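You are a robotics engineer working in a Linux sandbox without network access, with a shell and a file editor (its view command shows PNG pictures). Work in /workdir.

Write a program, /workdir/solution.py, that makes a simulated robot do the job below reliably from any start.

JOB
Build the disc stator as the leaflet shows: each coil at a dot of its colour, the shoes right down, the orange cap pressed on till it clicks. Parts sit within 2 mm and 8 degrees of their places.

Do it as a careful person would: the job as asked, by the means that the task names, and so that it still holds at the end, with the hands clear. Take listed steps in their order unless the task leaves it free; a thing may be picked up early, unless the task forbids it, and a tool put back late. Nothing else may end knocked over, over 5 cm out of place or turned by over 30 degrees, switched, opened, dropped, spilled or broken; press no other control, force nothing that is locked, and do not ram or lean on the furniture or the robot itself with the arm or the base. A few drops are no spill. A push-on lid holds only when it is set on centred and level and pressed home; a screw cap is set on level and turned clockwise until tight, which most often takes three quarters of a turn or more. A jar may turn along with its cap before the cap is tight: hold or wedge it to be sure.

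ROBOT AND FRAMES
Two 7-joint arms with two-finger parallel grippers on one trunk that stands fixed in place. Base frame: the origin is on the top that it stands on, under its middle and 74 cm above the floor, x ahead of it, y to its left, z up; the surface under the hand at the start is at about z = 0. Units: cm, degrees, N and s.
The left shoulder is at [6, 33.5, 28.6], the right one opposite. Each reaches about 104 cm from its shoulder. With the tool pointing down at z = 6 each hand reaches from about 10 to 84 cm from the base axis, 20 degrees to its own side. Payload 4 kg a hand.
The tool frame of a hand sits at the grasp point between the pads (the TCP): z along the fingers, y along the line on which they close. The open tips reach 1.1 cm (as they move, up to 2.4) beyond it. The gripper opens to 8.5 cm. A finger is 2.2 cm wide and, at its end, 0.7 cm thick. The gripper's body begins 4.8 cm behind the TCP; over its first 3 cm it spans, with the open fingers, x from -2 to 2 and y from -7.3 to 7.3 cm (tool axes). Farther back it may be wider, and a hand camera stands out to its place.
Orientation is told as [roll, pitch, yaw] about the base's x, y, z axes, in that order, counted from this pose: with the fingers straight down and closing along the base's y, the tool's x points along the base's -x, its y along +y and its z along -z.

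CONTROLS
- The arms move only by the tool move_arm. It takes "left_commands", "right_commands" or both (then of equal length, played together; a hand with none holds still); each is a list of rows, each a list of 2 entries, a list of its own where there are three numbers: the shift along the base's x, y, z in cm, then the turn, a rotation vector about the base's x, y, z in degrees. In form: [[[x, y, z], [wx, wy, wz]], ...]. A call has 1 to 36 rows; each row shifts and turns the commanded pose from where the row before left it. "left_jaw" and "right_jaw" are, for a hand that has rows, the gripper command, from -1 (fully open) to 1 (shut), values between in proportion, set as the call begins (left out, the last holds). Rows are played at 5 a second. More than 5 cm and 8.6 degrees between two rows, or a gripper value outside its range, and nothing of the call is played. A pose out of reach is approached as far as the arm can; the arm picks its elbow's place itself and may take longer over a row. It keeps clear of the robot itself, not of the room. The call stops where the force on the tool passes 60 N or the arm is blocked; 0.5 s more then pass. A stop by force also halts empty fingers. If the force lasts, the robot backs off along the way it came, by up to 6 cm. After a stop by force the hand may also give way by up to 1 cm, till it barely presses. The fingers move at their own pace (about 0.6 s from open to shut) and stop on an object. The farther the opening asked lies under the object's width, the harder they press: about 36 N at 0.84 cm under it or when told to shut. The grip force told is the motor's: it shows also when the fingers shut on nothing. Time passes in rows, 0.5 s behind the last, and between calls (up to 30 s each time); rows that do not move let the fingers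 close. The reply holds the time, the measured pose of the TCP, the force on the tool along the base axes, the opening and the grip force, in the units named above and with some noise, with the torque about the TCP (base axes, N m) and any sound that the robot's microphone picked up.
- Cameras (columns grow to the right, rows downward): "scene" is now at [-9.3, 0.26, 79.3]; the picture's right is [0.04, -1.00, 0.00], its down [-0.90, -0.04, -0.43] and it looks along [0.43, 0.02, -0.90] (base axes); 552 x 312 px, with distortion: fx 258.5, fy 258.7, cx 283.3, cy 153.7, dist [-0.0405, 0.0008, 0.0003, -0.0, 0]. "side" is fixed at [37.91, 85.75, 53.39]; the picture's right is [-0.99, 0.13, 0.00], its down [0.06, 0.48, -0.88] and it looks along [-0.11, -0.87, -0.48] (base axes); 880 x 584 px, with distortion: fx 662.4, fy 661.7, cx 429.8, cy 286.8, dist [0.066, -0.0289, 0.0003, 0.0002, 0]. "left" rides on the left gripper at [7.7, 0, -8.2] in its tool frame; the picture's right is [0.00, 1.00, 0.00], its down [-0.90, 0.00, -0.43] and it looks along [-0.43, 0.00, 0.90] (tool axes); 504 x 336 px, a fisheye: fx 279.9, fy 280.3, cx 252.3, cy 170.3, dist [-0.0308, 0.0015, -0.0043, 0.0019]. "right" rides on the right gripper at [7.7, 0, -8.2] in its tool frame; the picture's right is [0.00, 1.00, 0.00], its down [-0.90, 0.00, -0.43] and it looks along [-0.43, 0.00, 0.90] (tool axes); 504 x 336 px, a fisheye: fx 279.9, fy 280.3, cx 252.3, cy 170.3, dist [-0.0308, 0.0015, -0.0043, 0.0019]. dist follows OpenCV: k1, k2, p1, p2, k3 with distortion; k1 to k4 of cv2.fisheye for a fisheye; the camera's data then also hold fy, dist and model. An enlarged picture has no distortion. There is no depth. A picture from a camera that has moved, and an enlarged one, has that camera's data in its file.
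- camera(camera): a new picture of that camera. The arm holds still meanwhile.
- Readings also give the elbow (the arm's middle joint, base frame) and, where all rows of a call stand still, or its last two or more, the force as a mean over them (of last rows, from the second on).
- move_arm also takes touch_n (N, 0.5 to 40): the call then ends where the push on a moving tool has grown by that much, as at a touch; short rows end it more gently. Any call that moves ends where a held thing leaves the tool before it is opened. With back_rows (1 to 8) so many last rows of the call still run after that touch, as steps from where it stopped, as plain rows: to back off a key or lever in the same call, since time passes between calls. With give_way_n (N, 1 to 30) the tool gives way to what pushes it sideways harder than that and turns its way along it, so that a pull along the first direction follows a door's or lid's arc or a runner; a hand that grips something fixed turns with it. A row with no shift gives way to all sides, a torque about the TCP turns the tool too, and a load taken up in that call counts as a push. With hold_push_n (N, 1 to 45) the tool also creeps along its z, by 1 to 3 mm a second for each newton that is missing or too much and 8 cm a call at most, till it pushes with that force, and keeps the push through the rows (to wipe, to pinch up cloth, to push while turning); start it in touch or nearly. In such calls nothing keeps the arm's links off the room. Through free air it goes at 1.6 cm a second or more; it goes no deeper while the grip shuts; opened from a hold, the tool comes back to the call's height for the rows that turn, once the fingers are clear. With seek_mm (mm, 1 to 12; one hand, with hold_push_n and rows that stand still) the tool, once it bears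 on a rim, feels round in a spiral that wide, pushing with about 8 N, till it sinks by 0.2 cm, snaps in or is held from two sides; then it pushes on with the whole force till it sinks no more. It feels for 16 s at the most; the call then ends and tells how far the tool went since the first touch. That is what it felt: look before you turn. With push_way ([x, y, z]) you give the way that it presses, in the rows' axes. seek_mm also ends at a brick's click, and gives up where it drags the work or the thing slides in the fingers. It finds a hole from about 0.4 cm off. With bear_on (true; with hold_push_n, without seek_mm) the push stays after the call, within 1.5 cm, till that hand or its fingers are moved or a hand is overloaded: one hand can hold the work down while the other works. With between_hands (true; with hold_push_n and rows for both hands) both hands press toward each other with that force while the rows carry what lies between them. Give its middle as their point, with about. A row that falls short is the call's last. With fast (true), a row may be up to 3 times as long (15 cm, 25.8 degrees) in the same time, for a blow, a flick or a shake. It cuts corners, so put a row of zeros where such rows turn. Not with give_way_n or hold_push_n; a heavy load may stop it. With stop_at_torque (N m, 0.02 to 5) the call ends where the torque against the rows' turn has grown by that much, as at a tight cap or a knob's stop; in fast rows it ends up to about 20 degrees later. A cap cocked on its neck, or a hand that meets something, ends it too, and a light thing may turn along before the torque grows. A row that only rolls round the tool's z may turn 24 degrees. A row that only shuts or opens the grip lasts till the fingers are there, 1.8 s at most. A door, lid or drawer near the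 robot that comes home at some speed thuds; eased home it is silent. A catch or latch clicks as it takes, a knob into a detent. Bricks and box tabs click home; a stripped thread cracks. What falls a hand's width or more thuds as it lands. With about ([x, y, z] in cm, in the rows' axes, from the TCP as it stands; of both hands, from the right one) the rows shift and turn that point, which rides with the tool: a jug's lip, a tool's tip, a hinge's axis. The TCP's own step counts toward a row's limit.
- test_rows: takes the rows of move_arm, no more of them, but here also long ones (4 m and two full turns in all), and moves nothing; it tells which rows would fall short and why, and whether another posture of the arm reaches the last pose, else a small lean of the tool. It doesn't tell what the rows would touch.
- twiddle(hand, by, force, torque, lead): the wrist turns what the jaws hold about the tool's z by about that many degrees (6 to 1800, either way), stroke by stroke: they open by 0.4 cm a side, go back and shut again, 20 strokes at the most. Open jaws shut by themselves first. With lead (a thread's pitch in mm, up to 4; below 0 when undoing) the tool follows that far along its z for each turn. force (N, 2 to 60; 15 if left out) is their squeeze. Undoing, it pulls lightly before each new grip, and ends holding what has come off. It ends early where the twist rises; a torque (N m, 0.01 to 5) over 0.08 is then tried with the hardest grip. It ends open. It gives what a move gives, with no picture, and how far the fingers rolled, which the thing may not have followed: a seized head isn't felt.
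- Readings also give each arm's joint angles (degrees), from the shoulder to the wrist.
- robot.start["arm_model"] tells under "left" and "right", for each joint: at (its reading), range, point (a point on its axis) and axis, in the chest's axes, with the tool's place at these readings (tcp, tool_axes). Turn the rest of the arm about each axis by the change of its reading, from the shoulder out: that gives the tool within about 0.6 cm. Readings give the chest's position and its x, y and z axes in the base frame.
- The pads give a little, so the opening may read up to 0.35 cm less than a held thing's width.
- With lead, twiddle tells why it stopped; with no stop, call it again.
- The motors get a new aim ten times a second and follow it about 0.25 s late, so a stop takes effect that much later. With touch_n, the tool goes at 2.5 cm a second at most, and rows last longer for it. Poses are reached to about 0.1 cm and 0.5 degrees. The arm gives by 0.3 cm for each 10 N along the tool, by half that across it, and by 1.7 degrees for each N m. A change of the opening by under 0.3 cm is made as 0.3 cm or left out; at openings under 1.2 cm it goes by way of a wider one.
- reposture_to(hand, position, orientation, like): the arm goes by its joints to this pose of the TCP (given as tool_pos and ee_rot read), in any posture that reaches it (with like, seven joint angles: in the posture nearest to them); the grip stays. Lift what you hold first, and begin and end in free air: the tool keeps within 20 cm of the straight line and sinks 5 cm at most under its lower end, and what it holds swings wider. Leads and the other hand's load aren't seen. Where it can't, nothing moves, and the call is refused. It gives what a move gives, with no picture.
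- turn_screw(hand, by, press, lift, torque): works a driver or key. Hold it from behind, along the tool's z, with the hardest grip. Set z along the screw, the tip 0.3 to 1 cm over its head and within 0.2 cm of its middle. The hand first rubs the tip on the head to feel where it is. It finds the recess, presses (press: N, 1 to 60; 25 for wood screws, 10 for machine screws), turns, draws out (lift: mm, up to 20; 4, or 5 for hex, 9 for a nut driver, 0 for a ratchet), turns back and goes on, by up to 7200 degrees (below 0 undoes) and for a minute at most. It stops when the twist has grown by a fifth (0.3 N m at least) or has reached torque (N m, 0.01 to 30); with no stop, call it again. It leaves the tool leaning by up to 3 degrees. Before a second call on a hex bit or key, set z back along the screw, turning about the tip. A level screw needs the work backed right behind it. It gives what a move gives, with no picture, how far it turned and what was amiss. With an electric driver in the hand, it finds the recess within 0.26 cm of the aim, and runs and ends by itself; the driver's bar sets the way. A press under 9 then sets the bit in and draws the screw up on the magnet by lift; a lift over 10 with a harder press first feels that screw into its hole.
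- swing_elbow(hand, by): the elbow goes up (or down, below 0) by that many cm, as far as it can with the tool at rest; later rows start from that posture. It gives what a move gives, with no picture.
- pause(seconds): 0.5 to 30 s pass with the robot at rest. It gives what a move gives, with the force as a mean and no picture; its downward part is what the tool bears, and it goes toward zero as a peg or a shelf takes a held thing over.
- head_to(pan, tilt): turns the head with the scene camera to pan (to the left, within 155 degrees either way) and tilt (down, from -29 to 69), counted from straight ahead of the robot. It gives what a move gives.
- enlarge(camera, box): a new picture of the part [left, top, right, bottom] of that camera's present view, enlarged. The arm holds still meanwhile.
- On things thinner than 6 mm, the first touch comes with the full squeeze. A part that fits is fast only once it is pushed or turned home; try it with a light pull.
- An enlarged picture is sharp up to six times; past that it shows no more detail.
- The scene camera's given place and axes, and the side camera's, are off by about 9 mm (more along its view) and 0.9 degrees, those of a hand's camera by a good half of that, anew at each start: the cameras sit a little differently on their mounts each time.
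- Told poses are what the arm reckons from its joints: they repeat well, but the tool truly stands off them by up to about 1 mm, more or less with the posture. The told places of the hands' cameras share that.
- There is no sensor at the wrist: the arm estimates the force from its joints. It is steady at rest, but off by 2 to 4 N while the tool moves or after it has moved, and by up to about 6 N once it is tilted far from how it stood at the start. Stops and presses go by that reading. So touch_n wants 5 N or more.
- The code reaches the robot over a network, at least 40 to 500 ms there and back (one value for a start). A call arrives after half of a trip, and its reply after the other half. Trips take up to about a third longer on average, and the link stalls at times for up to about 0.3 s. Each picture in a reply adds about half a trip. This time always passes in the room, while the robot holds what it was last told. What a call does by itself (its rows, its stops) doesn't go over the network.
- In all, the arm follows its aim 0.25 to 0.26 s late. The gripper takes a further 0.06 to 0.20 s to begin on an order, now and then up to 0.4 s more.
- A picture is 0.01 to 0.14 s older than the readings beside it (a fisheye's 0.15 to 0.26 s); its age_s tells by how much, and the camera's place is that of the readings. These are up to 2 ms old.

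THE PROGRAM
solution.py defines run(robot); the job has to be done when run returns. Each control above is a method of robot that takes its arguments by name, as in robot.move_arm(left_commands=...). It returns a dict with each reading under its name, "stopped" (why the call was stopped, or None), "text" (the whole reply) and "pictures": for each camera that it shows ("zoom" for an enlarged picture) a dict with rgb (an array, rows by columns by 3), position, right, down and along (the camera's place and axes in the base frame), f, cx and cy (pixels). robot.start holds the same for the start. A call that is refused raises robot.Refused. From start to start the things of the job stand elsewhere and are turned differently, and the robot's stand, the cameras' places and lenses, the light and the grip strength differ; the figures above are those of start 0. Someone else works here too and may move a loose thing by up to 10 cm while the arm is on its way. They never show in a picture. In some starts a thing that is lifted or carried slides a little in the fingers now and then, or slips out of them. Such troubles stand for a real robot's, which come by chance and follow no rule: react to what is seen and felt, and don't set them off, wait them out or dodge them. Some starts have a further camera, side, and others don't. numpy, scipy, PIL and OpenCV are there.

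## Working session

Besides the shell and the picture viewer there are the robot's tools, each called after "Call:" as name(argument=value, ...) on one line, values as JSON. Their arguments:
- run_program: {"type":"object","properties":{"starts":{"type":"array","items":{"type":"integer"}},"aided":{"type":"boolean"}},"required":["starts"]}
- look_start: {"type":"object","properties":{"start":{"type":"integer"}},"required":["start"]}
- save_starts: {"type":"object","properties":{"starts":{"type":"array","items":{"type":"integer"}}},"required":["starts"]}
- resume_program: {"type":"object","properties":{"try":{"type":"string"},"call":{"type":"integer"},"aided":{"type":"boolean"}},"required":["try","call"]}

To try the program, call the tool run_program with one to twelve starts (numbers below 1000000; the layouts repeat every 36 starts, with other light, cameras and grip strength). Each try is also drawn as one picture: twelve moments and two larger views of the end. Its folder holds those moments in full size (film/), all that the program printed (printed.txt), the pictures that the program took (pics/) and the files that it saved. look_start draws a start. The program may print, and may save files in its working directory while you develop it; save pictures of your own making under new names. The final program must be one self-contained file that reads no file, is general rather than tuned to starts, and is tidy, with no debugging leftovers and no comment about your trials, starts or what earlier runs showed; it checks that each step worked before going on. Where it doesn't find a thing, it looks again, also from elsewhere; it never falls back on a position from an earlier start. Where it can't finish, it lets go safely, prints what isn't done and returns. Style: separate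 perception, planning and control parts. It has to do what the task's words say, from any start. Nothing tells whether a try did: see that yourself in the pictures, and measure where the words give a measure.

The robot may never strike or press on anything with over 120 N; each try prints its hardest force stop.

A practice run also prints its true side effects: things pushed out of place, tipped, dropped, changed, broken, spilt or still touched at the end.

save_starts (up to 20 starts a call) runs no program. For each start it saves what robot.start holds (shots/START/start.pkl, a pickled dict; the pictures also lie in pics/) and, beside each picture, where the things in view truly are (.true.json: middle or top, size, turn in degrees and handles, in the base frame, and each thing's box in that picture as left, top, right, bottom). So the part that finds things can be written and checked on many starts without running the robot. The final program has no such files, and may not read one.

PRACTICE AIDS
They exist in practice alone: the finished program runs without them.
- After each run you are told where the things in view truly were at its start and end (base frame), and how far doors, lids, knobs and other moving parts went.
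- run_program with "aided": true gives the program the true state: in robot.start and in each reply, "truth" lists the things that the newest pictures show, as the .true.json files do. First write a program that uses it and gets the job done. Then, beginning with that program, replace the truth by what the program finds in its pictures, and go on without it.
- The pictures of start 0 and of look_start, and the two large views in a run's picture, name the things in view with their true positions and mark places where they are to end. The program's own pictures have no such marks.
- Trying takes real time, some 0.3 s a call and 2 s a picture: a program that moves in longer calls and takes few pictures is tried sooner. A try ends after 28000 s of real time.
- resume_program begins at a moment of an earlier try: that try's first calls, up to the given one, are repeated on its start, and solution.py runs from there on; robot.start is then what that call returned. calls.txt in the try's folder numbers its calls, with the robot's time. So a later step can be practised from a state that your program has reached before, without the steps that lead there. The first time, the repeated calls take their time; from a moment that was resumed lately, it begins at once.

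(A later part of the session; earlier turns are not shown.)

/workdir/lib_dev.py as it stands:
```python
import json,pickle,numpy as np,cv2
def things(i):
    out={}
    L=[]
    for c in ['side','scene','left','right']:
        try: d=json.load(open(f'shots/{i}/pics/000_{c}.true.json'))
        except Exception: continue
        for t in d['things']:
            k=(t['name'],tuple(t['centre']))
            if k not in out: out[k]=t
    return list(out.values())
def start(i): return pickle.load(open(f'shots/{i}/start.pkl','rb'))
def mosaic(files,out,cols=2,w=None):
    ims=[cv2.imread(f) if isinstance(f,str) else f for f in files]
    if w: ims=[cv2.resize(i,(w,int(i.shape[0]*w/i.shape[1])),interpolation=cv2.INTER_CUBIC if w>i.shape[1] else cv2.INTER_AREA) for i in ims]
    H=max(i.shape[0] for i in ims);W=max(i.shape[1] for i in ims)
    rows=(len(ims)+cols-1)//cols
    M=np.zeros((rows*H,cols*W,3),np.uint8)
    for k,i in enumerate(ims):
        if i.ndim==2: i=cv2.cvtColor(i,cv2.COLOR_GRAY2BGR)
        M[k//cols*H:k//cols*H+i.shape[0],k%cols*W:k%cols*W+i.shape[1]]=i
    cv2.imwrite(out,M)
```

Call:
run_program(starts=[0], aided=true)

```text
start 0: the program ran to its end; ended at 132 s after 83 calls; force stops 0; side effects: none; picture: runs/004_start0/film.png
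truly, at the start (base frame, cm): insulating disc middle [40.0, 18.5, 0.7], turned -73.0 degrees; red coil middle [12.6, -6.0, 1.1], turned 61.0 degrees; pole shoe middle [30.6, 35.0, 1.3], turned 0.0 degrees; yellow coil middle [29.8, -26.8, 1.1], turned 172.0 degrees; pole shoe middle [30.6, 29.5, 1.3], turned 0.0 degrees; blue coil middle [13.6, -26.5, 1.1], turned -112.0 degrees; pole shoe middle [30.6, 24.0, 1.3], turned 0.0 degrees; red coil middle [39.2, -27.4, 1.1], turned -29.0 degrees; pole shoe middle [15.7, 40.3, 0.9], turned -122.0 degrees; yellow coil middle [17.9, -39.6, 1.1], turned -53.0 degrees; pole shoe middle [24.6, 29.5, 1.3], turned 0.0 degrees; blue coil middle [40.2, -16.6, 1.1], turned 161.0 degrees; pole shoe middle [24.6, 24.0, 1.3], turned 0.0 degrees; connection ring middle [42.9, 0.4, 0.7], turned -12.0 degrees; lock cap middle [50.4, -30.0, 0.8], turned -129.0 degrees; leaflet middle [59.3, 5.1, 13.3], turned -91.0 degrees
truly, at the end (base frame, cm): insulating disc middle [40.0, 18.5, 0.7], turned -73.0 degrees; red coil middle [12.6, -6.0, 1.1], turned 61.0 degrees; pole shoe middle [30.6, 35.0, 1.3], turned 0.0 degrees; yellow coil middle [29.8, -26.8, 1.1], turned 172.0 degrees; pole shoe middle [30.6, 29.5, 1.3], turned 0.0 degrees; blue coil middle [13.6, -26.5, 1.1], turned -112.0 degrees; pole shoe middle [30.6, 24.0, 1.3], turned 0.0 degrees; red coil middle [39.2, -27.4, 1.1], turned -29.0 degrees; pole shoe middle [15.7, 40.3, 0.9], turned -122.0 degrees; yellow coil middle [17.9, -39.6, 1.1], turned -53.0 degrees; pole shoe middle [24.6, 29.5, 1.3], turned 0.0 degrees; blue coil middle [40.2, -16.6, 1.1], turned 161.0 degrees; pole shoe middle [24.6, 24.0, 1.3], turned 0.0 degrees; connection ring middle [42.9, 0.4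, 0.7], turned -12.0 degrees; lock cap middle [50.4, -30.0, 0.8], turned -129.0 degrees; toothed stator yoke middle [29.2, 2.0, 3.0], turned -90.0 degrees
5 14. ] err [ 0.1  -0.04 -0.01] [0.1 0.  0. ] F [0.1, 0.4, 0.0] open 8.5 0.1 
left t 103.9 goal [40.  18.5  9. ] err [-0.1  -0.07 -0.05] [ 0.2  0.1 -0. ] F [-1.1, -0.1, 1.0] open 8.5 0.1 
left t 106.0 goal [40.  18.5  5. ] err [-0.03  0.09  0.02] [-0.3  0.2  0.1] F [-2.3, 0.9, 1.2] open 8.5 0.0 
left t 109.1 goal [40.  18.5  6. ] err [ 0.07 -0.05  0.06] [-0.2 -0.  -0.1] F [-1.6, 0.2, 0.5] open 8.5 0.1 
left t 111.6 goal [40.  18.5 14. ] err [-0.01  0.09  0.05] [ 0.  -0.1  0.1] F [-0.3, 0.8, 0.8] open 8.5 0.1 
left t 114.1 goal [24.6 29.5 14. ] err [ 0.   -0.1  -0.09] [0.1 0.  0.3] F [0.5, 0.3, 0.2] open 8.5 0.1 
left t 115.6 goal [24.6 29.5  9. ] err [ 0.   -0.07  2.45] [ 0.1  0.2 -0. ] F [-1.7, -0.3, 0.6] open 8.5 0.1 
left t 117.6 goal [24.6 29.5  5. ] err [ 0.04 -0.02  6.35] [ 0.2  0.2 -0.4] F [-1.6, 0.1, 0.2] open 8.5 0.0 
left t 120.1 goal [24.6 29.5  6. ] err [ 0.26 -0.07  4.81] [ 0.5  0.3 52.1] F [-0.9, 0.2, 0.2] open 8.5 0.1 
left t 122.0 goal [24.6 29.5 14. ] err [-0.02  0.    0.01] [-0.  -0.1  0. ] F [-0.5, 0.2, -0.1] open 8.5 0.1 
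left t 124.9 goal [19.7 40.3 14. ] err [ 2.62 -5.38  0.12] [ 0.2  0.6 26.1] F [-0.4, -0.5, 0.4] open 8.5 0.1 
left t 126.1 goal [15.7 40.3  9. ] err [ 6.62 -5.39  5.12] [ 0.4  0.6 56.1] F [-0.4, -0.5, 0.3] open 8.5 0.1 
left t 128.2 goal [15.7 40.3  5. ] err [ 6.6  -5.32  9.11] [ 0.4  0.6 56.1] F [-0.9, -0.6, 0.8] open 8.5 0.1 
left t 130.2 goal [15.7 40.3  5. ] err [ 6.6  -5.33  9.1 ] [  0.7   0.3 115.6] F [-0.8, -0.4, 0.7] open 8.5 0.0 
left t 132.0 goal [15.7 40.3 14. ] err [ 6.5  -5.2   0.11] [0. 0. 0.] F [-0.8, -0.4, 0.8] open 8.5 0.1 
time: 132.0
left_tool_pos: [22.2, 35.1, 14.11]
left_ee_rot: [-0.3, 0.6, -34.4]
left_force: [-0.8, -0.4, 0.8]
left_torque: [0.12, -0.27, 0.11]
left_opening: 8.5
left_grip_force: 0.1
left_joint angles: [-86.7, 23.8, -98.3, 145.1, 34.3, 44.8, 175.9]
left_elbow: [5.71, 49.4, 67.32]
left hand out of reach, approached as far as the arm can: row 1 (row 1: joint 4, 7 at its end (1 is at the shoulder); short by 2.7 cm and 0.0 degrees)
right_tool_pos: [29.99, -30.0, 24.96]
right_ee_rot: [0.1, 0.1, 0.1]
right_force: [2.7, -1.7, 0.6]
right_torque: [0.55, 0.46, 0.11]
right_opening: 8.5
right_grip_force: 0.1
right_joint angles: [-53.1, 54.4, -121.7, 121.3, 43.8, 93.5, 99.9]
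right_elbow: [25.21, -60.98, 53.51]
left joints allow a turn about the tool's z of: [50.0, -360.0]
chest position: [-0.0, 0.0, 28.59]
chest axes: [[1.0, 0.0, 0.0], [0.0, 1.0, 0.0], [0.0, 0.0, 1.0]]
head pan, tilt: [2.2, 64.3]
```

```bash
cd /workdir; ls runs/004_start0; head -42 runs/004_start0/printed.txt | cut -c1-130; python3 -c "
from lib_dev import *
L=pickle.load(open('runs/004_start0/log.pkl','rb'))
print([(i,l['tag'],l['pic']['rgb'].shape[:2],l['pic']['f']) for i,l in enumerate(L)])
mosaic([l['pic']['rgb'][...,::-1] for l in L[:12]],'/tmp/a.png',3)
mosaic([l['pic']['rgb'][...,::-1] for l in L[12:21]+L[25:28]],'/tmp/b.png',3)
"
```

```text
calls.txt
film
film.png
log.pkl
pics
printed.txt
solution.py
left t 3.9 goal [33 40 32] err [-0.04  0.02  0.04] [-0.2 -0.1 -0. ] F [0.0, 1.4, -0.5] open 8.5 0.0 
right t 6.4 goal [29 -5 20] err [-0.03 -0.01 -0.01] [-0.1 -0.1 -0. ] F [-0.1, 0.6, -0.3] open 8.5 0.0 
right t 8.1 goal [29.2  2.  14. ] err [0.  0.1 0. ] [-0.1  0.   0. ] F [-1.3, -1.1, -0.7] open 8.5 0.1 
right t 10.9 goal [29.2  2.   8. ] err [ 0.02  0.01 -0.03] [0. 0. 0.] F [-0.7, -1.3, 0.0] open 8.5 0.0 
right t 14.2 goal [29.2  2.  12. ] err [-0.01 -0.09  0.  ] [0.1 0.2 0. ] F [1.1, -0.7, -0.1] open 8.5 0.1 
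right t 17.1 goal [29.2  2.   7. ] err [0.03 0.08 0.01] [0.1 0.2 0. ] F [1.3, 0.4, -1.1] open 8.5 0.1 
right t 20.6 goal [29.2  2.  12. ] err [ 0.08 -0.04  0.02] [ 0.2  0.  -0.2] F [-0.4, -1.7, -1.3] open 8.5 0.0 
right t 23.4 goal [29.2  2.   7. ] err [-0.06 -0.04 -0.09] [-0.1 -0.1  0.2] F [-0.1, -1.3, -0.3] open 8.5 0.0 
right t 27.5 goal [29.2  2.  14. ] err [-0.06 -0.02  0.01] [-0.2 -0.1 -0.2] F [-2.0, -0.2, -0.8] open 8.5 0.0 
right t 30.7 goal [29.2  2.  12. ] err [0.09 0.03 0.02] [0.1 0.  0.1] F [-1.5, -1.1, 0.5] open 8.5 0.1 
right t 33.5 goal [29.2  2.   7. ] err [-0.09 -0.04 -0.07] [0.1 0.1 0.3] F [0.9, -0.5, -0.7] open 8.5 0.0 
right t 36.5 goal [29.2  2.  14. ] err [0.05 0.03 0.1 ] [ 0.   0.1 -0.1] F [0.2, -0.8, -3.5] open 8.5 0.1 
right t 39.5 goal [ 29.8 -26.8  14. ] err [-0.05  0.03  0.01] [ 0.1  0.1 -0.3] F [-1.3, -1.7, -1.2] open 8.5 0.1 
right t 41.3 goal [ 33.8 -26.8   6. ] err [-0.01  0.07 -0.06] [-0.1 -0.2  0.2] F [0.1, -0.1, -0.4] open 8.5 0.1 
right t 43.4 goal [ 29.8 -26.8   4.5] err [ 0.04 -0.14  0.07] [-0.2 -0.2  0.2] F [-1.2, -2.5, -0.8] open 8.5 0.1 
right t 46.7 goal [ 29.8 -26.8   5. ] err [0.02 0.09 0.  ] [ 0.   0.2 -0. ] F [-0.6, 0.0, -0.6] open 8.5 0.1 
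right t 50.0 goal [ 29.8 -26.8  14. ] err [-0.01  0.07 -0.11] [ 0.   0.1 -0.3] F [-0.1, -1.0, -0.3] open 8.5 0.1 
right t 52.9 goal [42.9  0.4 14. ] err [ 0.04 -0.07 -0.03] [-0.2  0.3 -0.2] F [-1.0, 1.1, -0.7] open 8.5 0.1 
right t 54.6 goal [46.9  0.4  6. ] err [ 0.   -0.03 -0.05] [-0.1 -0.2  0.3] F [0.5, -0.6, 0.1] open 8.5 0.0 
right t 56.7 goal [42.9  0.4  4.5] err [ 0.02 -0.03  0.05] [ 0.5 -0.4  0.2] F [-1.6, 0.0, -0.4] open 8.5 0.0 
right t 60.0 goal [42.9  0.4  5. ] err [ 0.03 -0.01  0.08] [-0.3  0.1  0. ] F [-1.9, -1.5, 0.2] open 8.5 0.0 
right t 63.3 goal [42.9  0.4 14. ] err [0.   0.01 0.  ] [-0.2 -0.1 -0.2] F [-1.3, -1.6, -0.4] open 8.5 0.1 
right t 66.8 goal [ 50.4 -30.   14. ] err [ 0.07  0.06 -0.02] [0. 0. 0.] F [0.5, -1.3, -0.5] open 8.5 0.1 
right t 69.1 goal [ 54.4 -30.    6. ] err [-0.07 -0.12  0.1 ] [ 0.  -0.1  0. ] F [-0.9, -0.5, -3.0] open 8.5 0.0 
right t 71.2 goal [ 50.4 -30.    4.5] err [-0.05  0.02 -0.06] [-0.  -0.1 -0.1] F [-0.4, -2.1, -0.2] open 8.5 0.0 
right t 74.5 goal [ 50.4 -30.    5. ] err [0.09 0.01 0.01] [-0.1  0.3  0.3] F [-1.5, -2.5, -1.2] open 8.5 0.1 
right t 77.7 goal [ 50.4 -30.   14. ] err [0.01 0.01 0.01] [-0.3  0.2 -0.6] F [-0.2, -2.3, -2.0] open 8.5 0.1 
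right t 80.1 goal [ 30 -30  25] err [-0.06 -0.02 -0.04] [ 0.  -0.2  0.1] F [2.1, -1.6, 1.0] open 8.5 0.0 
left t 83.9 goal [29.2  2.  14. ] err [ 0.    0.05 -0.06] [0.1 0.  0. ] F [-1.4, 0.6, -0.9] open 8.5 0.1 
left t 85.1 goal [29.2  2.  12. ] err [ 0.01 -0.03 -0.05] [0. 0. 0.] F [-1.6, -0.5, -0.9] open 8.5 0.1 
left t 88.3 goal [29.2  2.   9. ] err [0.02 0.02 0.03] [-0.   0.2 -0.1] F [-0.9, -0.2, 0.0] open 8.5 0.1 
left t 92.1 goal [29.2  2.   9. ] err [0.02 0.08 0.  ] [-0.4 -0.   0. ] F [-1.7, 1.0, 0.5] open 8.5 0.0 
left t 96.2 goal [29.2  2.  14. ] err [ 0.05 -0.08  0.12] [-0.   0.1  0.1] F [-0.6, 0.7, 0.6] open 8.5 0.1 
left t 99.1 goal [29.2  2.   9. ] err [-0.09  0.04 -0.02] [-0.1 -0.2 -0. ] F [-1.1, 0.6, 0.7] open 8.5 0.1 
left t 102.5 goal [40.  18.5 14. ] err [ 0.1  -0.04 -0.01] [0.1 0.  0. ] F [0.1, 0.4, 0.0] open 8.5 0.1 
left t 103.9 goal [40.  18.5  9. ] err [-0.1  -0.07 -0.05] [ 0.2  0.1 -0. ] F [-1.1, -0.1, 1.0] open 8.5 0.1 
left t 106.0 goal [40.  18.5  5. ] err [-0.03  0.09  0.02] [-0.3  0.2  0.1] F [-2.3, 0.9, 1.2] open 8.5 0.0 
left t 109.1 goal [40.  18.5  6. ] err [ 0.07 -0.05  0.06] [-0.2 -0.  -0.1] F [-1.6, 0.2, 0.5] open 8.5 0.1 
left t 111.6 goal [40.  18.5 14. ] err [-0.01  0.09  0.05] [ 0.  -0.1  0.1] F [-0.3, 0.8, 0.8] open 8.5 0.1 
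left t 114.1 goal [24.6 29.5 14. ] err [ 0.   -0.1  -0.09] [0.1 0.  0.3] F [0.5, 0.3, 0.2] open 8.5 0.1 
left t 115.6 goal [24.6 29.5  9. ] err [ 0.   -0.07  2.45] [ 0.1  0.2 -0. ] F [-1.7, -0.3, 0.6] open 8.5 0.1 
left t 117.6 goal [24.6 29.5  5. ] err [ 0.04 -0.02  6.35] [ 0.2  0.2 -0.4] F [-1.6, 0.1, 0.2] open 8.5 0.0 
[(0, 'yoke_raw', (336, 504), 279.9), (1, 'yoke', (504, 504), 402.6), (2, 'yoke', (504, 504), 255.0), (3, 'yoke_raw', (336, 504), 279.9), (4, 'yoke', (504, 504), 358.5), (5, 'yoke', (504, 504), 224.3), (6, 'yoke_raw', (336, 504), 279.9), (7, 'yoke', (504, 504), 358.6), (8, 'yoke', (504, 504), 222.1), (9, 'yoke_raw', (336, 504), 279.9), (10, 'yoke', (504, 504), 357.8), (11, 'yoke', (504, 504), 222.5), (12, 'coil', (504, 504), 743.1), (13, 'coil', (504, 504), 777.6), (14, 'coil', (504, 504), 801.9), (15, 'ring', (504, 504), 761.9), (16, 'ring', (504, 504), 801.3), (17, 'ring', (504, 504), 833.0), (18, 'cap', (504, 504), 771.9), (19, 'cap', (504, 504), 788.7), (20, 'cap', (504, 504), 821.3), (21, 'yoke', (504, 504), 357.0), (22, 'yoke', (504, 504), 286.9), (23, 'yoke', (504, 504), 286.9), (24, 'yoke', (504, 504), 285.8), (25, 'disc', (504, 504), 399.6), (26, 'disc', (504, 504), 270.5), (27, 'disc', (504, 504), 305.7), (28, 'trayshoe', (504, 504), 1141.9), (29, 'trayshoe', (504, 504), 1132.1), (30, 'trayshoe', (504, 504), 1093.3), (31, 'shoe', (504, 504), 1084.3), (32, 'shoe', (504, 504), 1086.6), (33, 'shoe', (504, 504), 1086.6)]
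```

View /tmp/a.png

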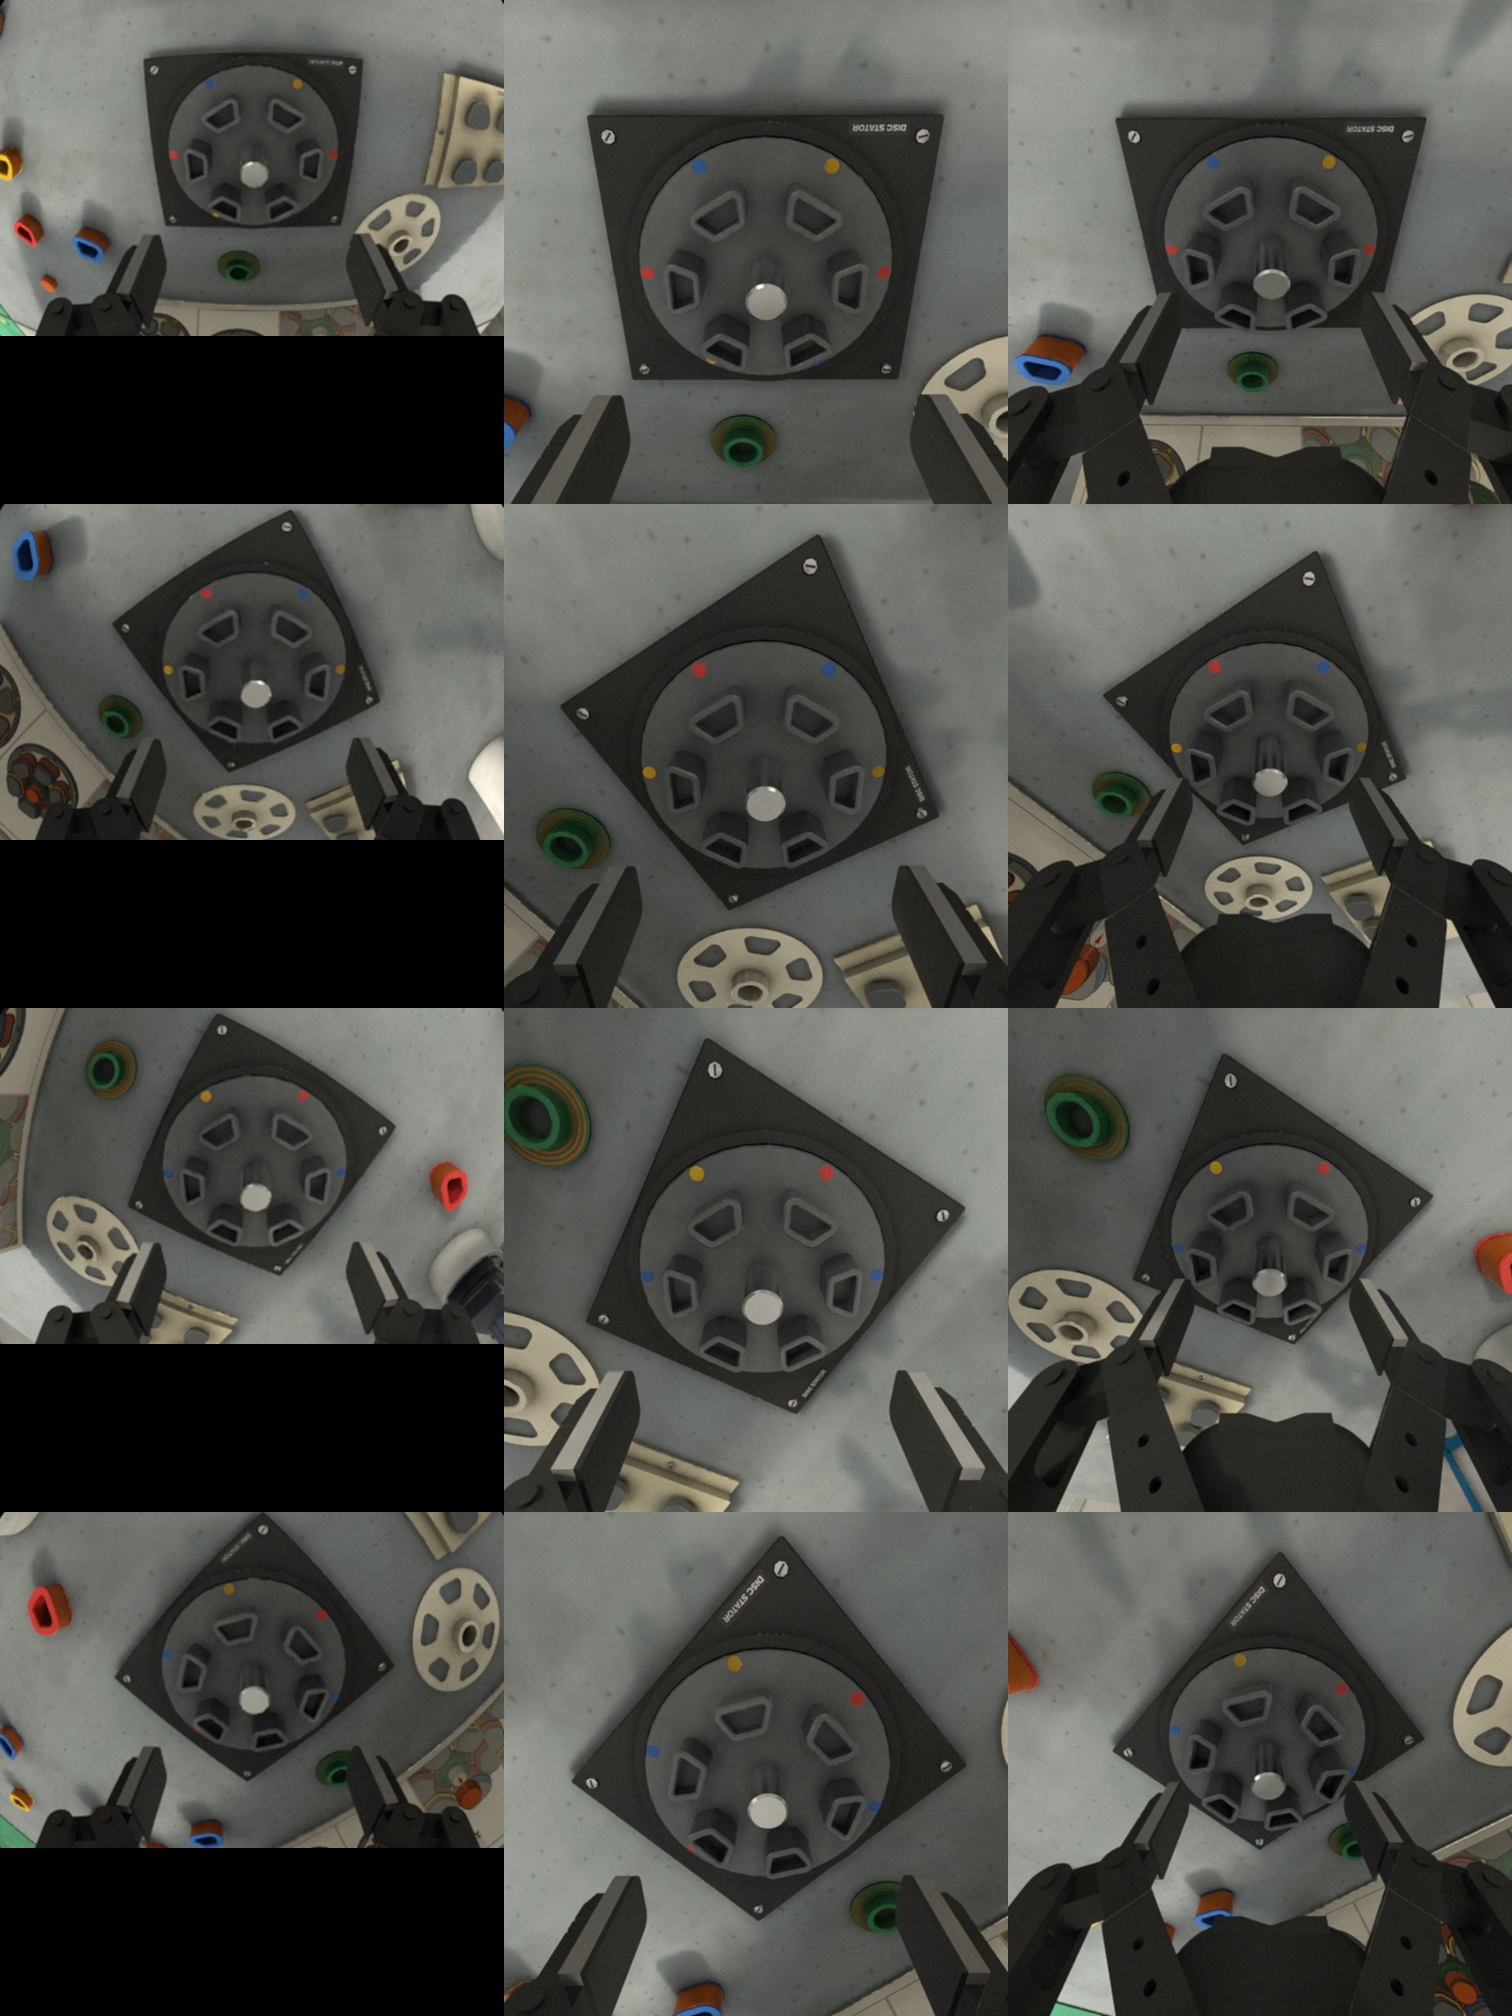

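View /tmp/b.png

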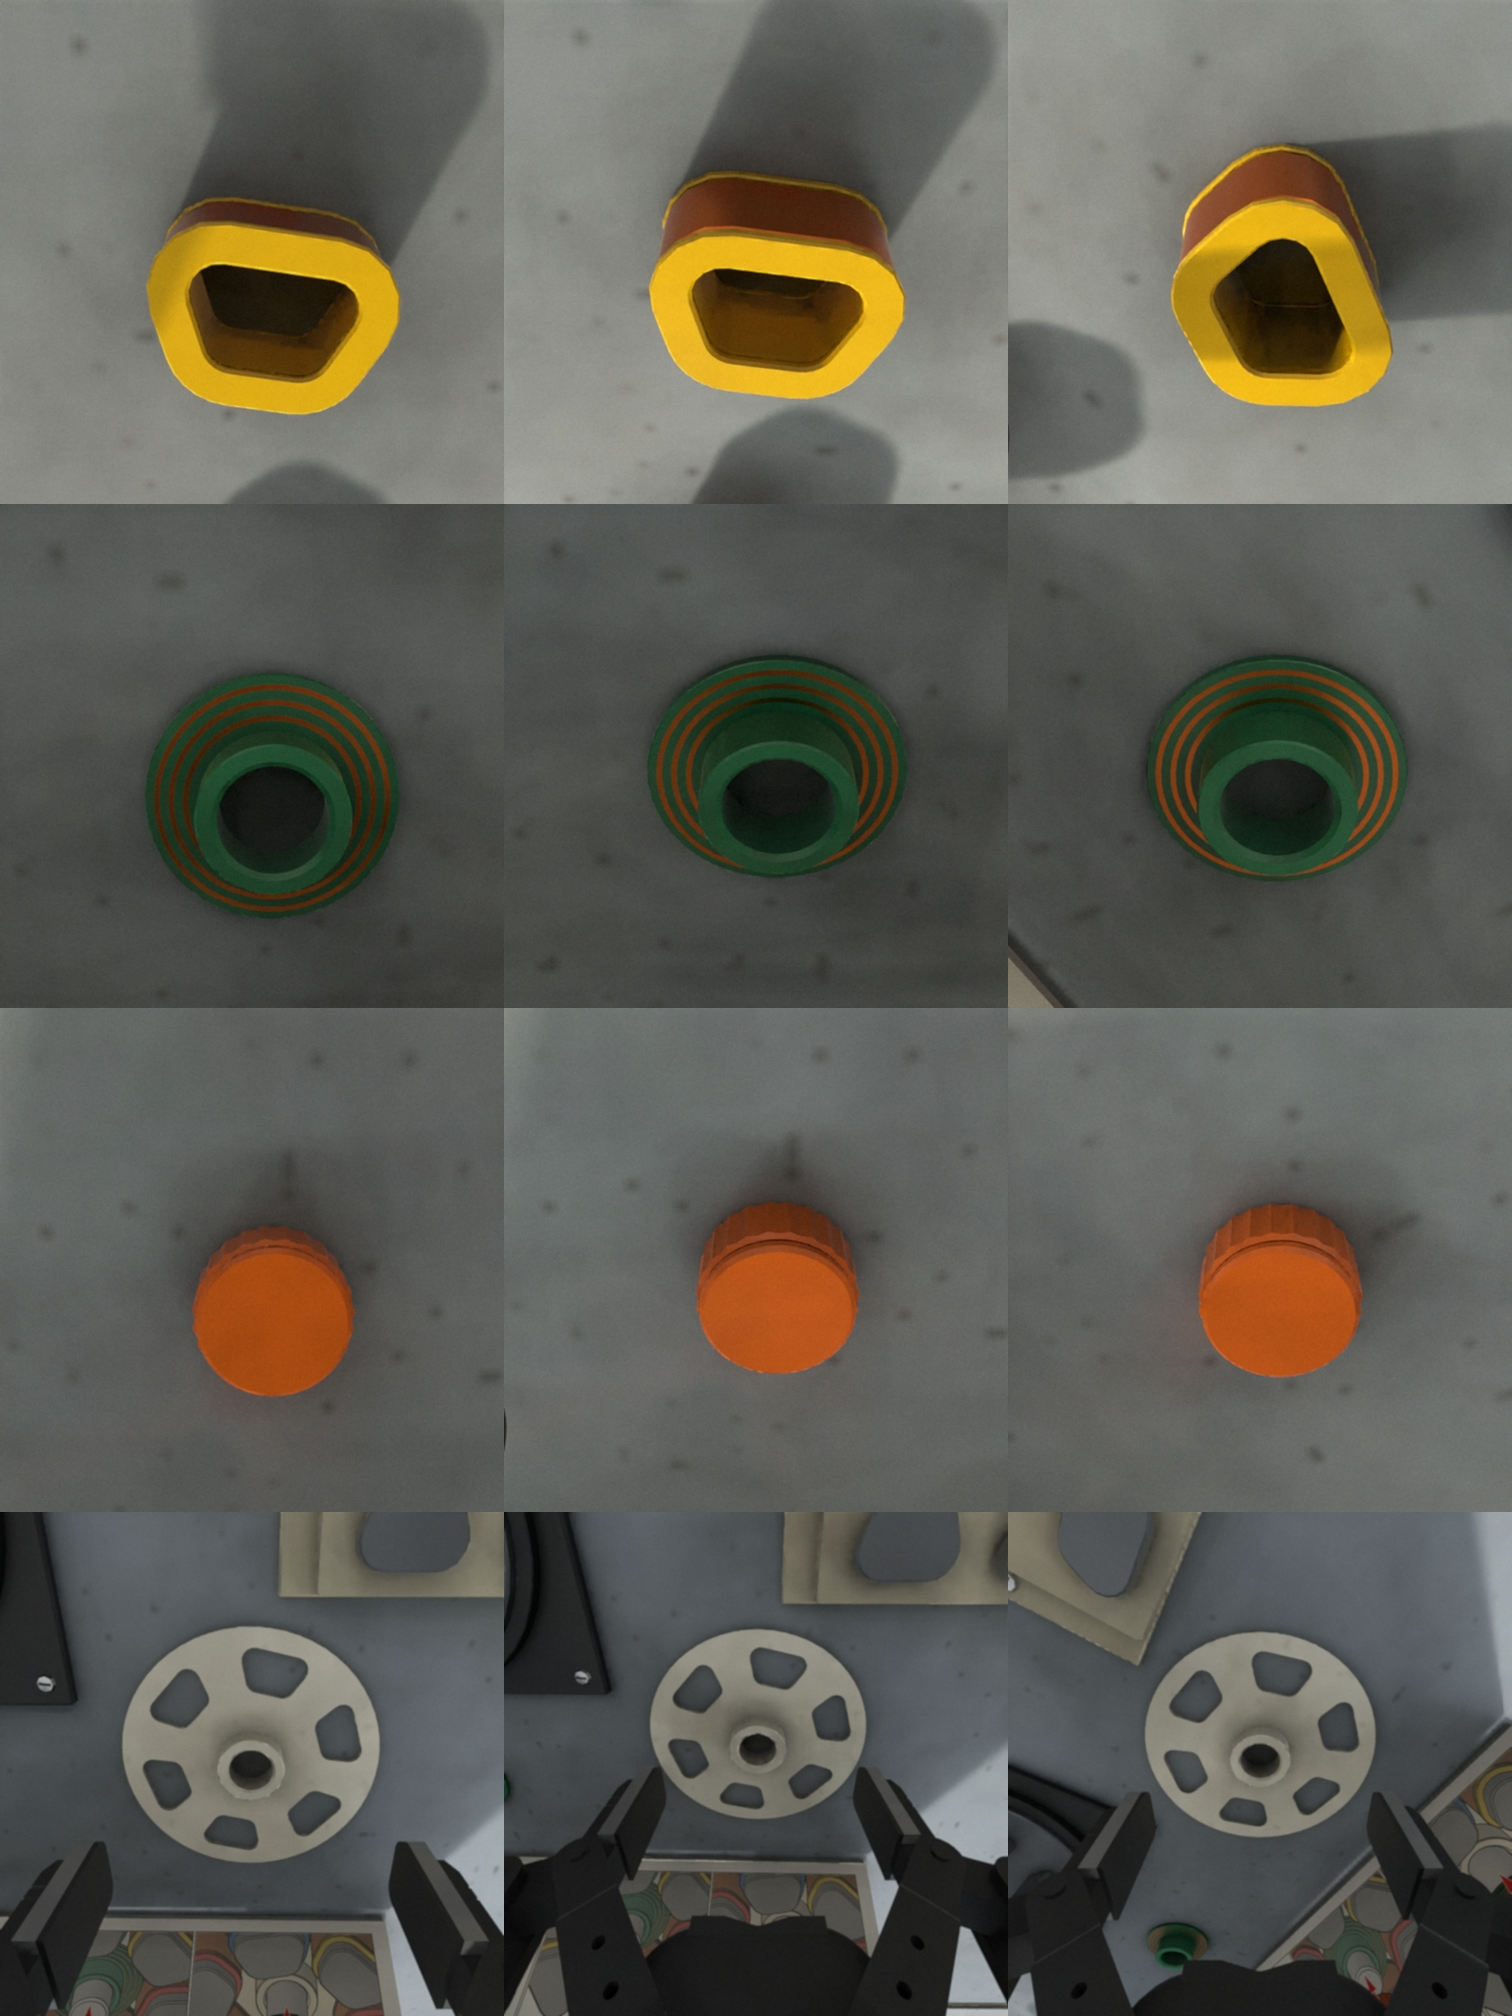

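```bash
cd /workdir; cat > dev/fit.py <<'E'
import numpy as np, cv2, pickle
from scipy.spatial.transform import Rotation as Rot
from scipy.optimize import least_squares
from scipy.ndimage import map_coordinates
R0=np.diag([-1.,1,-1])
def Rz(a): return Rot.from_euler('z',a,degrees=True).as_matrix()
def toolR(l): return Rot.from_euler('xyz',l['st'][l['cam']+'_ee_rot'],degrees=True).as_matrix()@R0
def cam(l,he):
    p=l['pic']; R=toolR(l); A=np.array([p['right'],p['down'],p['along']])
    dR=R@Rot.from_rotvec(he[3:6],degrees=True).as_matrix()@R.T
    return p['position']+R@he[:3], A@dR.T
def proj(l,he,P):
    c,A=cam(l,he); q=(P-c)@A.T; p=l['pic']; x=q[:,0]/q[:,2]; y=q[:,1]/q[:,2]
    if p.get('model')=='fisheye':
        r=np.hypot(x,y)+1e-9; t=np.arctan(r); d=p['dist']; k=t*(1+d[0]*t**2+d[1]*t**4+d[2]*t**6+d[3]*t**8)/r
    else: k=1
    return np.c_[p['f']*x*k+p['cx'],p.get('fy',p['f'])*y*k+p['cy']]
def trap(xi,xo,w,ang,r,z,ns=6,nc=3):
    """rounded trapezoid; w = half width of side line at x=(xi+xo)/2"""
    t=np.tan(np.radians(ang)); xm=(xi+xo)/2; s=r/np.cos(np.radians(ang))
    C=np.array([[xo-r,-(w+t*(xo-r-xm)-s)],[xo-r,w+t*(xo-r-xm)-s],[xi+r,w+t*(xi+r-xm)-s],[xi+r,-(w+t*(xi+r-xm)-s)]])
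    A=np.radians([0,90+ang,180,270-ang,360]); P=[];T=[]
    for k in range(4):
        n=np.array([np.cos(A[k]),np.sin(A[k])])
        for f in (np.arange(ns)+.5)/ns: P.append(C[k]*(1-f)+C[(k+1)%4]*f+r*n); T.append([-n[1],n[0]])
        for f in (np.arange(nc)+.5)/nc:
            a=A[k]*(1-f)+A[k+1]*f; n=np.array([np.cos(a),np.sin(a)]); P.append(C[(k+1)%4]+r*n); T.append([-n[1],n[0]])
    return np.c_[P,np.full(len(P),z)],np.c_[T,np.zeros(len(T))]
def circ(r,z,n=32,c=(0,0)):
    a=np.arange(n)*2*np.pi/n
    return np.c_[c[0]+r*np.cos(a),c[1]+r*np.sin(a),np.full(n,z)],np.c_[-np.sin(a),np.cos(a),0*a]
def rot(PT,a,t=(0,0,0)): R=Rz(a); return PT[0]@R.T+t,PT[1]@R.T
def cat(L): return np.vstack([x[0] for x in L]),np.vstack([x[1] for x in L])
def search(img,u,n,rng,pol=None):
    s=np.arange(-rng-1,rng+1.01,.5); t=np.c_[-n[:,1],n[:,0]]
    prof=0
    for o in(-1.5,0,1.5):
        q=u[:,None]+s[None,:,None]*n[:,None]+o*t[:,None]
        prof=prof+cv2.remap(img,q[...,0].astype('f4'),q[...,1].astype('f4'),cv2.INTER_LINEAR)/3
    g=prof[:,2:]-prof[:,:-2]; s=s[1:-1]; m=np.linalg.norm(g,axis=2)
    if pol is not None:
        m=np.where(pol[:,None]!=0,np.maximum(0,g.sum(2)*pol[:,None]/1.7),m)
    w=m*np.exp(-.5*(s/(rng*.9))**2); k=np.clip(w.argmax(1),1,len(s)-2); i=np.arange(len(u))
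    a,b,c=m[i,k-1],m[i,k],m[i,k+1]; d=np.clip(.5*(a-c)/np.minimum(a-2*b+c,-1e-6),-1,1)
    return s[k]+.5*d,b
def fit(L,model,x0,rngs=(8,5,3,2,2),fixed=(),prior=None,verbose=True,gmin=2):
    """model(x,l)->(P,T,pol,he)"""
    names=[k for k in x0 if k not in fixed]; x=dict(x0)
    for l in L: l.setdefault('img',cv2.GaussianBlur(l['pic']['rgb'].astype('f4'),(0,0),.7))
    for rng in rngs:
        obs=[]
        for l in L:
            P,T,pol,he=model(x,l); u=proj(l,he,P); t=proj(l,he,P+.01*T)-u; t/=np.linalg.norm(t,axis=1)[:,None]
            n=np.c_[t[:,1],-t[:,0]]
            H,W=l['img'].shape[:2]
            d,g=search(l['img'],u,n,rng,pol); ok=(g>gmin)&(u.min(1)>4)&(u[:,0]<W-4)&(u[:,1]<H-4)
            if pol is not None: ok&=np.abs(pol)<5
            obs.append((ok,(u+d[:,None]*n)[ok],n[ok]))
        def res(v,split=False):
            y=dict(x); y.update(zip(names,v)); r=[]
            for l,(ok,q,n) in zip(L,obs):
                P,T,pol,he=model(y,l); r.append(((proj(l,he,P[ok])-q)*n).sum(1))
            if split: return r
            if prior: r.append(np.array([(y[k]-m)/s for k,(m,s) in prior.items()]))
            return np.concatenate(r)
        s=least_squares(res,[x[k] for k in names],loss='cauchy',f_scale=max(.3,rng/5),max_nfev=15); x.update(zip(names,s.x))
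    if verbose:
        print({k:round(float(v),3) for k,v in x.items()}); print('med',[round(float(np.median(abs(r))),2) for r in res(s.x,True)])
    return x
def draw(l,P,he,sc=1):
    im=cv2.resize(l['pic']['rgb'][...,::-1],None,fx=sc,fy=sc,interpolation=cv2.INTER_CUBIC)
    for u in proj(l,he,P): cv2.circle(im,(int(((u[0]+.5)*sc-.5)*16),int(((u[1]+.5)*sc-.5)*16)),12,(255,0,255),-1,cv2.LINE_AA,4)
    return im
def ortho(l,he,c,z,half,px):
    g=(np.arange(px)+.5)/px*2*half-half; X,Y=np.meshgrid(g,-g)
    u=proj(l,he,np.c_[X.ravel()+c[0],Y.ravel()+c[1],np.full(X.size,z)]).astype('f4').reshape(px,px,2)
    return cv2.remap(l['pic']['rgb'][...,::-1],u[...,0],u[...,1],cv2.INTER_CUBIC)
E
cat > dev/g1.py <<'E'
import sys; sys.path[:0]=['.','dev']
from fit import *; from lib_dev import *
print([t for t in things(2) if 'yoke' in t['name']])
L=pickle.load(open('runs/004_start0/log.pkl','rb'))
print({k:v for k,v in L[12]['pic'].items() if k!='rgb'})
# dots by colour -> first calibration
Y=[l for l in L if l['tag']=='yoke' and l['cam']=='right']
obs=[]
for l in Y:
    hsv=cv2.cvtColor(l['pic']['rgb'],cv2.COLOR_RGB2HSV); m=(hsv[...,1]>100).astype('u1')
    n,lab,st,ce=cv2.connectedComponentsWithStats(m)
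    ce=ce[[i for i in range(1,n) if 50<st[i,4]<260]]
    a=np.radians(30+60*np.arange(6)); P=np.c_[29.2+6.4*np.cos(a),2+6.4*np.sin(a),np.full(6,1.4)]
    u=proj(l,np.zeros(6),P)
    for k in range(6):
        d=np.linalg.norm(ce-u[k],axis=1)
        if d.min()<25: obs.append((l,k,ce[d.argmin()]))
def res(v):
    r=[]
    for l,k,q in obs:
        a=np.radians(30+60*k+v[8]); r+=list(proj(l,v[:6],np.array([[v[6]+v[9]*np.cos(a),v[7]+v[9]*np.sin(a),1.4]]))[0]-q)
    return np.array(r)
s=least_squares(res,[0]*6+[29.2,2,0,6.4],loss='cauchy'); print(len(obs),s.x.round(3),np.median(abs(s.fun)))
mosaic([ortho(Y[0],s.x[:6],s.x[6:8],z,7.5,750) for z in(1.4,3.6)],'/tmp/a.png')
E
python3 dev/g1.py
```

```text
[{'name': 'toothed stator yoke', 'centre': [24.2, 17.0, 3.0], 'size': [14.0, 14.0, 4.7], 'yaw': -90.0, 'tilt': 0, 'foot_top_z': [0.6, 5.3], 'box': [380, 271, 475, 330]}]
{'position': array([ 26.05, -26.7 ,  14.16]), 'right': array([-4.7e-03,  1.0e+00, -3.0e-04]), 'down': array([0.8998, 0.0044, 0.4363]), 'along': array([ 0.4363,  0.0019, -0.8998]), 'f': 743.1, 'cx': 263.7, 'cy': 392.1, 'age_s': 0.224, 'box': [162, 65, 335, 180]}
31 [ 5.9600e-01 -3.9500e-01  1.7000e-01  4.0000e-03  2.8600e-01 -1.4250e+00
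  2.9201e+01  2.1230e+00  1.5550e+00  6.5230e+00] 0.10848565198158155
```

View /tmp/a.png

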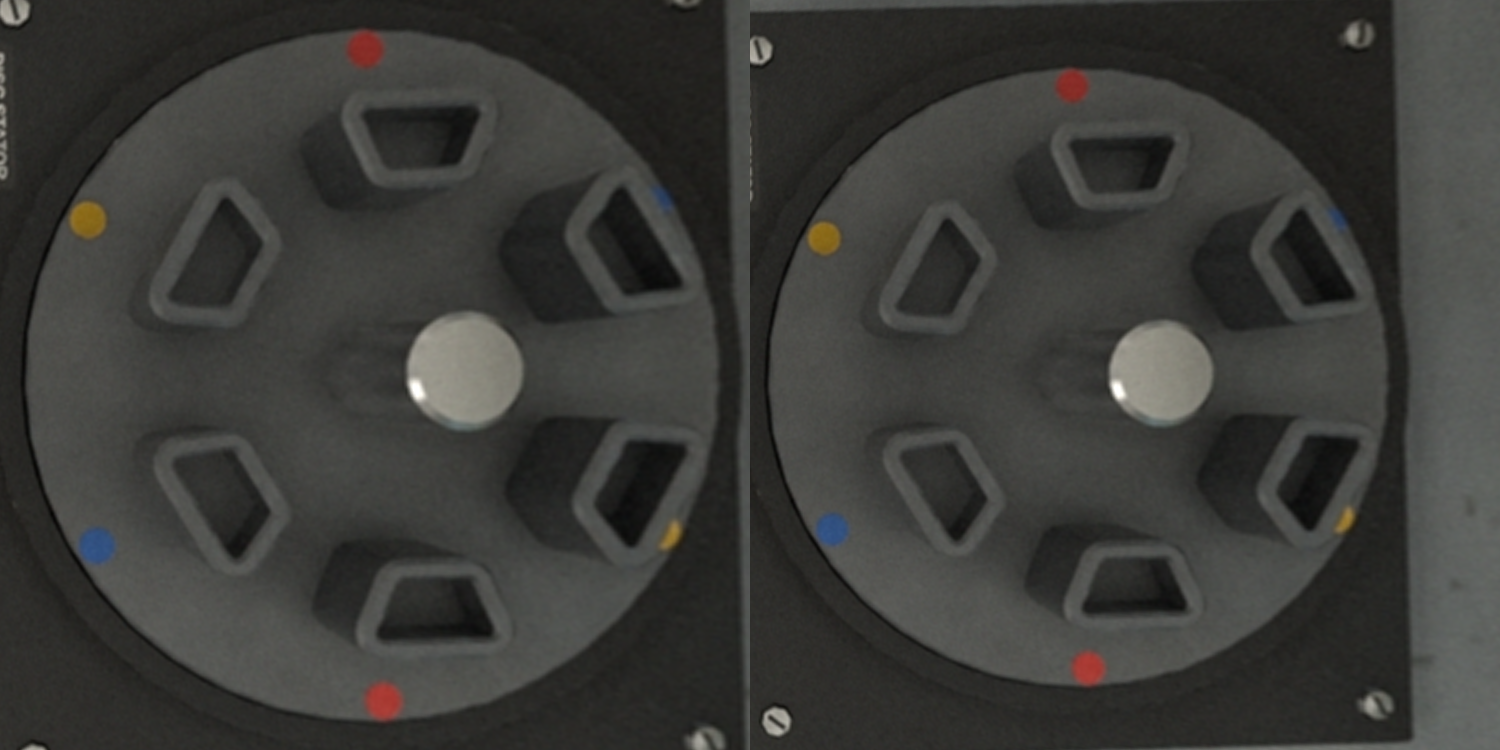

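```bash
cd /workdir; cat > dev/g2.py <<'E'
import sys; sys.path[:0]=['.','dev']
from fit import *; from lib_dev import *
L=pickle.load(open('runs/004_start0/log.pkl','rb'))
HK=['dx','dy','dz','rx','ry','rz']
for hand,he0 in(('right',[.596,-.2,.17,0,.286,.13]),('left',None)):
    Y=[l for l in L if l['tag']=='yoke' and l['cam']==hand]
    obs=[]
    for l in Y:
        hsv=cv2.cvtColor(l['pic']['rgb'],cv2.COLOR_RGB2HSV); m=(hsv[...,1]>110).astype('u1')
        n,lab,st,ce=cv2.connectedComponentsWithStats(m)
        ce=ce[[i for i in range(1,n) if 50<st[i,4]<260]]
        a=np.radians(30+60*np.arange(6)); P=np.c_[29.2+6.5*np.cos(a),2+6.5*np.sin(a),np.full(6,1.4)]
        u=proj(l,np.zeros(6),P)
        for k in range(6):
            d=np.linalg.norm(ce-u[k],axis=1)
            if d.min()<25: obs.append((l,k,ce[d.argmin()]))
    def res(v):
        r=[]
        for l,k,q in obs:
            a=np.radians(30+60*k); r+=list(proj(l,v[:6],np.array([[v[6]+6.5*np.cos(a),v[7]+6.5*np.sin(a),1.4]]))[0]-q)
        return np.array(r)
    s=least_squares(res,[0]*6+[29.2,2],loss='cauchy'); print(len(obs),s.x.round(3),np.median(abs(s.fun)))
    def model(x,l):
        parts=[];pol=[]
        for k in range(6):
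            a=30+60*k
            for p,sg in((trap(x['xi'],x['xo'],x['w'],x['ang'],x['r'],x['zt']),-1),(trap(x['sxi'],x['sxo'],x['sw'],x['ang'],x['sr'],x['zt'],nc=1),1),(circ(x['rd'],x['zp'],12,(x['Rd'],0)),0)):
                parts.append(rot(p,a,(x['X'],x['Y'],0))); pol+=[sg*-1]*len(p[0])
        for p in(circ(x['R'],x['zp'],60),circ(x['rp'],x['zpost'],24)):
            parts.append(rot(p,0,(x['X'],x['Y'],0))); pol+=[1]*len(p[0])
        P,T=cat(parts); return P,T,np.array(pol),np.array([x[k] for k in HK])
    x=dict(zip(HK,s.x[:6]),X=s.x[6],Y=s.x[7],xi=3.3,xo=5.0,w=1.15,ang=28,r=.35,zt=3.8,sxi=3.6,sxo=4.7,sw=.8,sr=.1,rd=.35,Rd=6.5,zp=1.4,R=7.,rp=.9,zpost=5.3)
    x=fit(Y,model,x,fixed=['zpost'],rngs=(5,4,3,2,2))
    pickle.dump(x,open(f'/tmp/x_{hand}.pkl','wb'))
    if hand=='right':
        P,T,pol,he=model(x,Y[0]); cv2.imwrite('/tmp/a.png',draw(Y[0],P,he,3)[370:1150,380:1200])
E
python3 dev/g2.py
```

```text
31 [ 5.7200e-01 -1.7900e-01  2.2300e-01 -2.4000e-02  2.9300e-01  1.1700e-01
  2.9203e+01  2.1230e+00] 0.1420166067626809
{'dx': 0.555, 'dy': -0.175, 'dz': 0.031, 'rx': -0.013, 'ry': 0.336, 'rz': 0.141, 'X': 29.196, 'Y': 2.118, 'xi': 3.285, 'xo': 5.046, 'w': 1.266, 'ang': 24.411, 'r': 0.514, 'zt': 3.944, 'sxi': 3.639, 'sxo': 4.695, 'sw': 0.883, 'sr': 0.177, 'rd': 0.365, 'Rd': 6.529, 'zp': 1.548, 'R': 6.902, 'rp': 0.949, 'zpost': 5.3}
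med [0.33, 0.28, 0.4, 0.32, 0.4, 0.41, 0.33, 0.29]
16 [ 4.6000e-02  7.6000e-02 -1.3800e-01  7.0000e-03  2.8700e-01 -3.9000e-02
  2.9116e+01  1.9860e+00] 0.10367711256994028
{'dx': 0.117, 'dy': 0.104, 'dz': -0.467, 'rx': 0.078, 'ry': 0.328, 'rz': 0.038, 'X': 29.109, 'Y': 1.979, 'xi': 3.328, 'xo': 5.091, 'w': 1.277, 'ang': 24.348, 'r': 0.515, 'zt': 3.923, 'sxi': 3.67, 'sxo': 4.733, 'sw': 0.886, 'sr': 0.18, 'rd': 0.376, 'Rd': 6.609, 'zp': 1.452, 'R': 6.984, 'rp': 0.956, 'zpost': 5.3}
med [0.32, 0.34, 0.32, 0.29]
```

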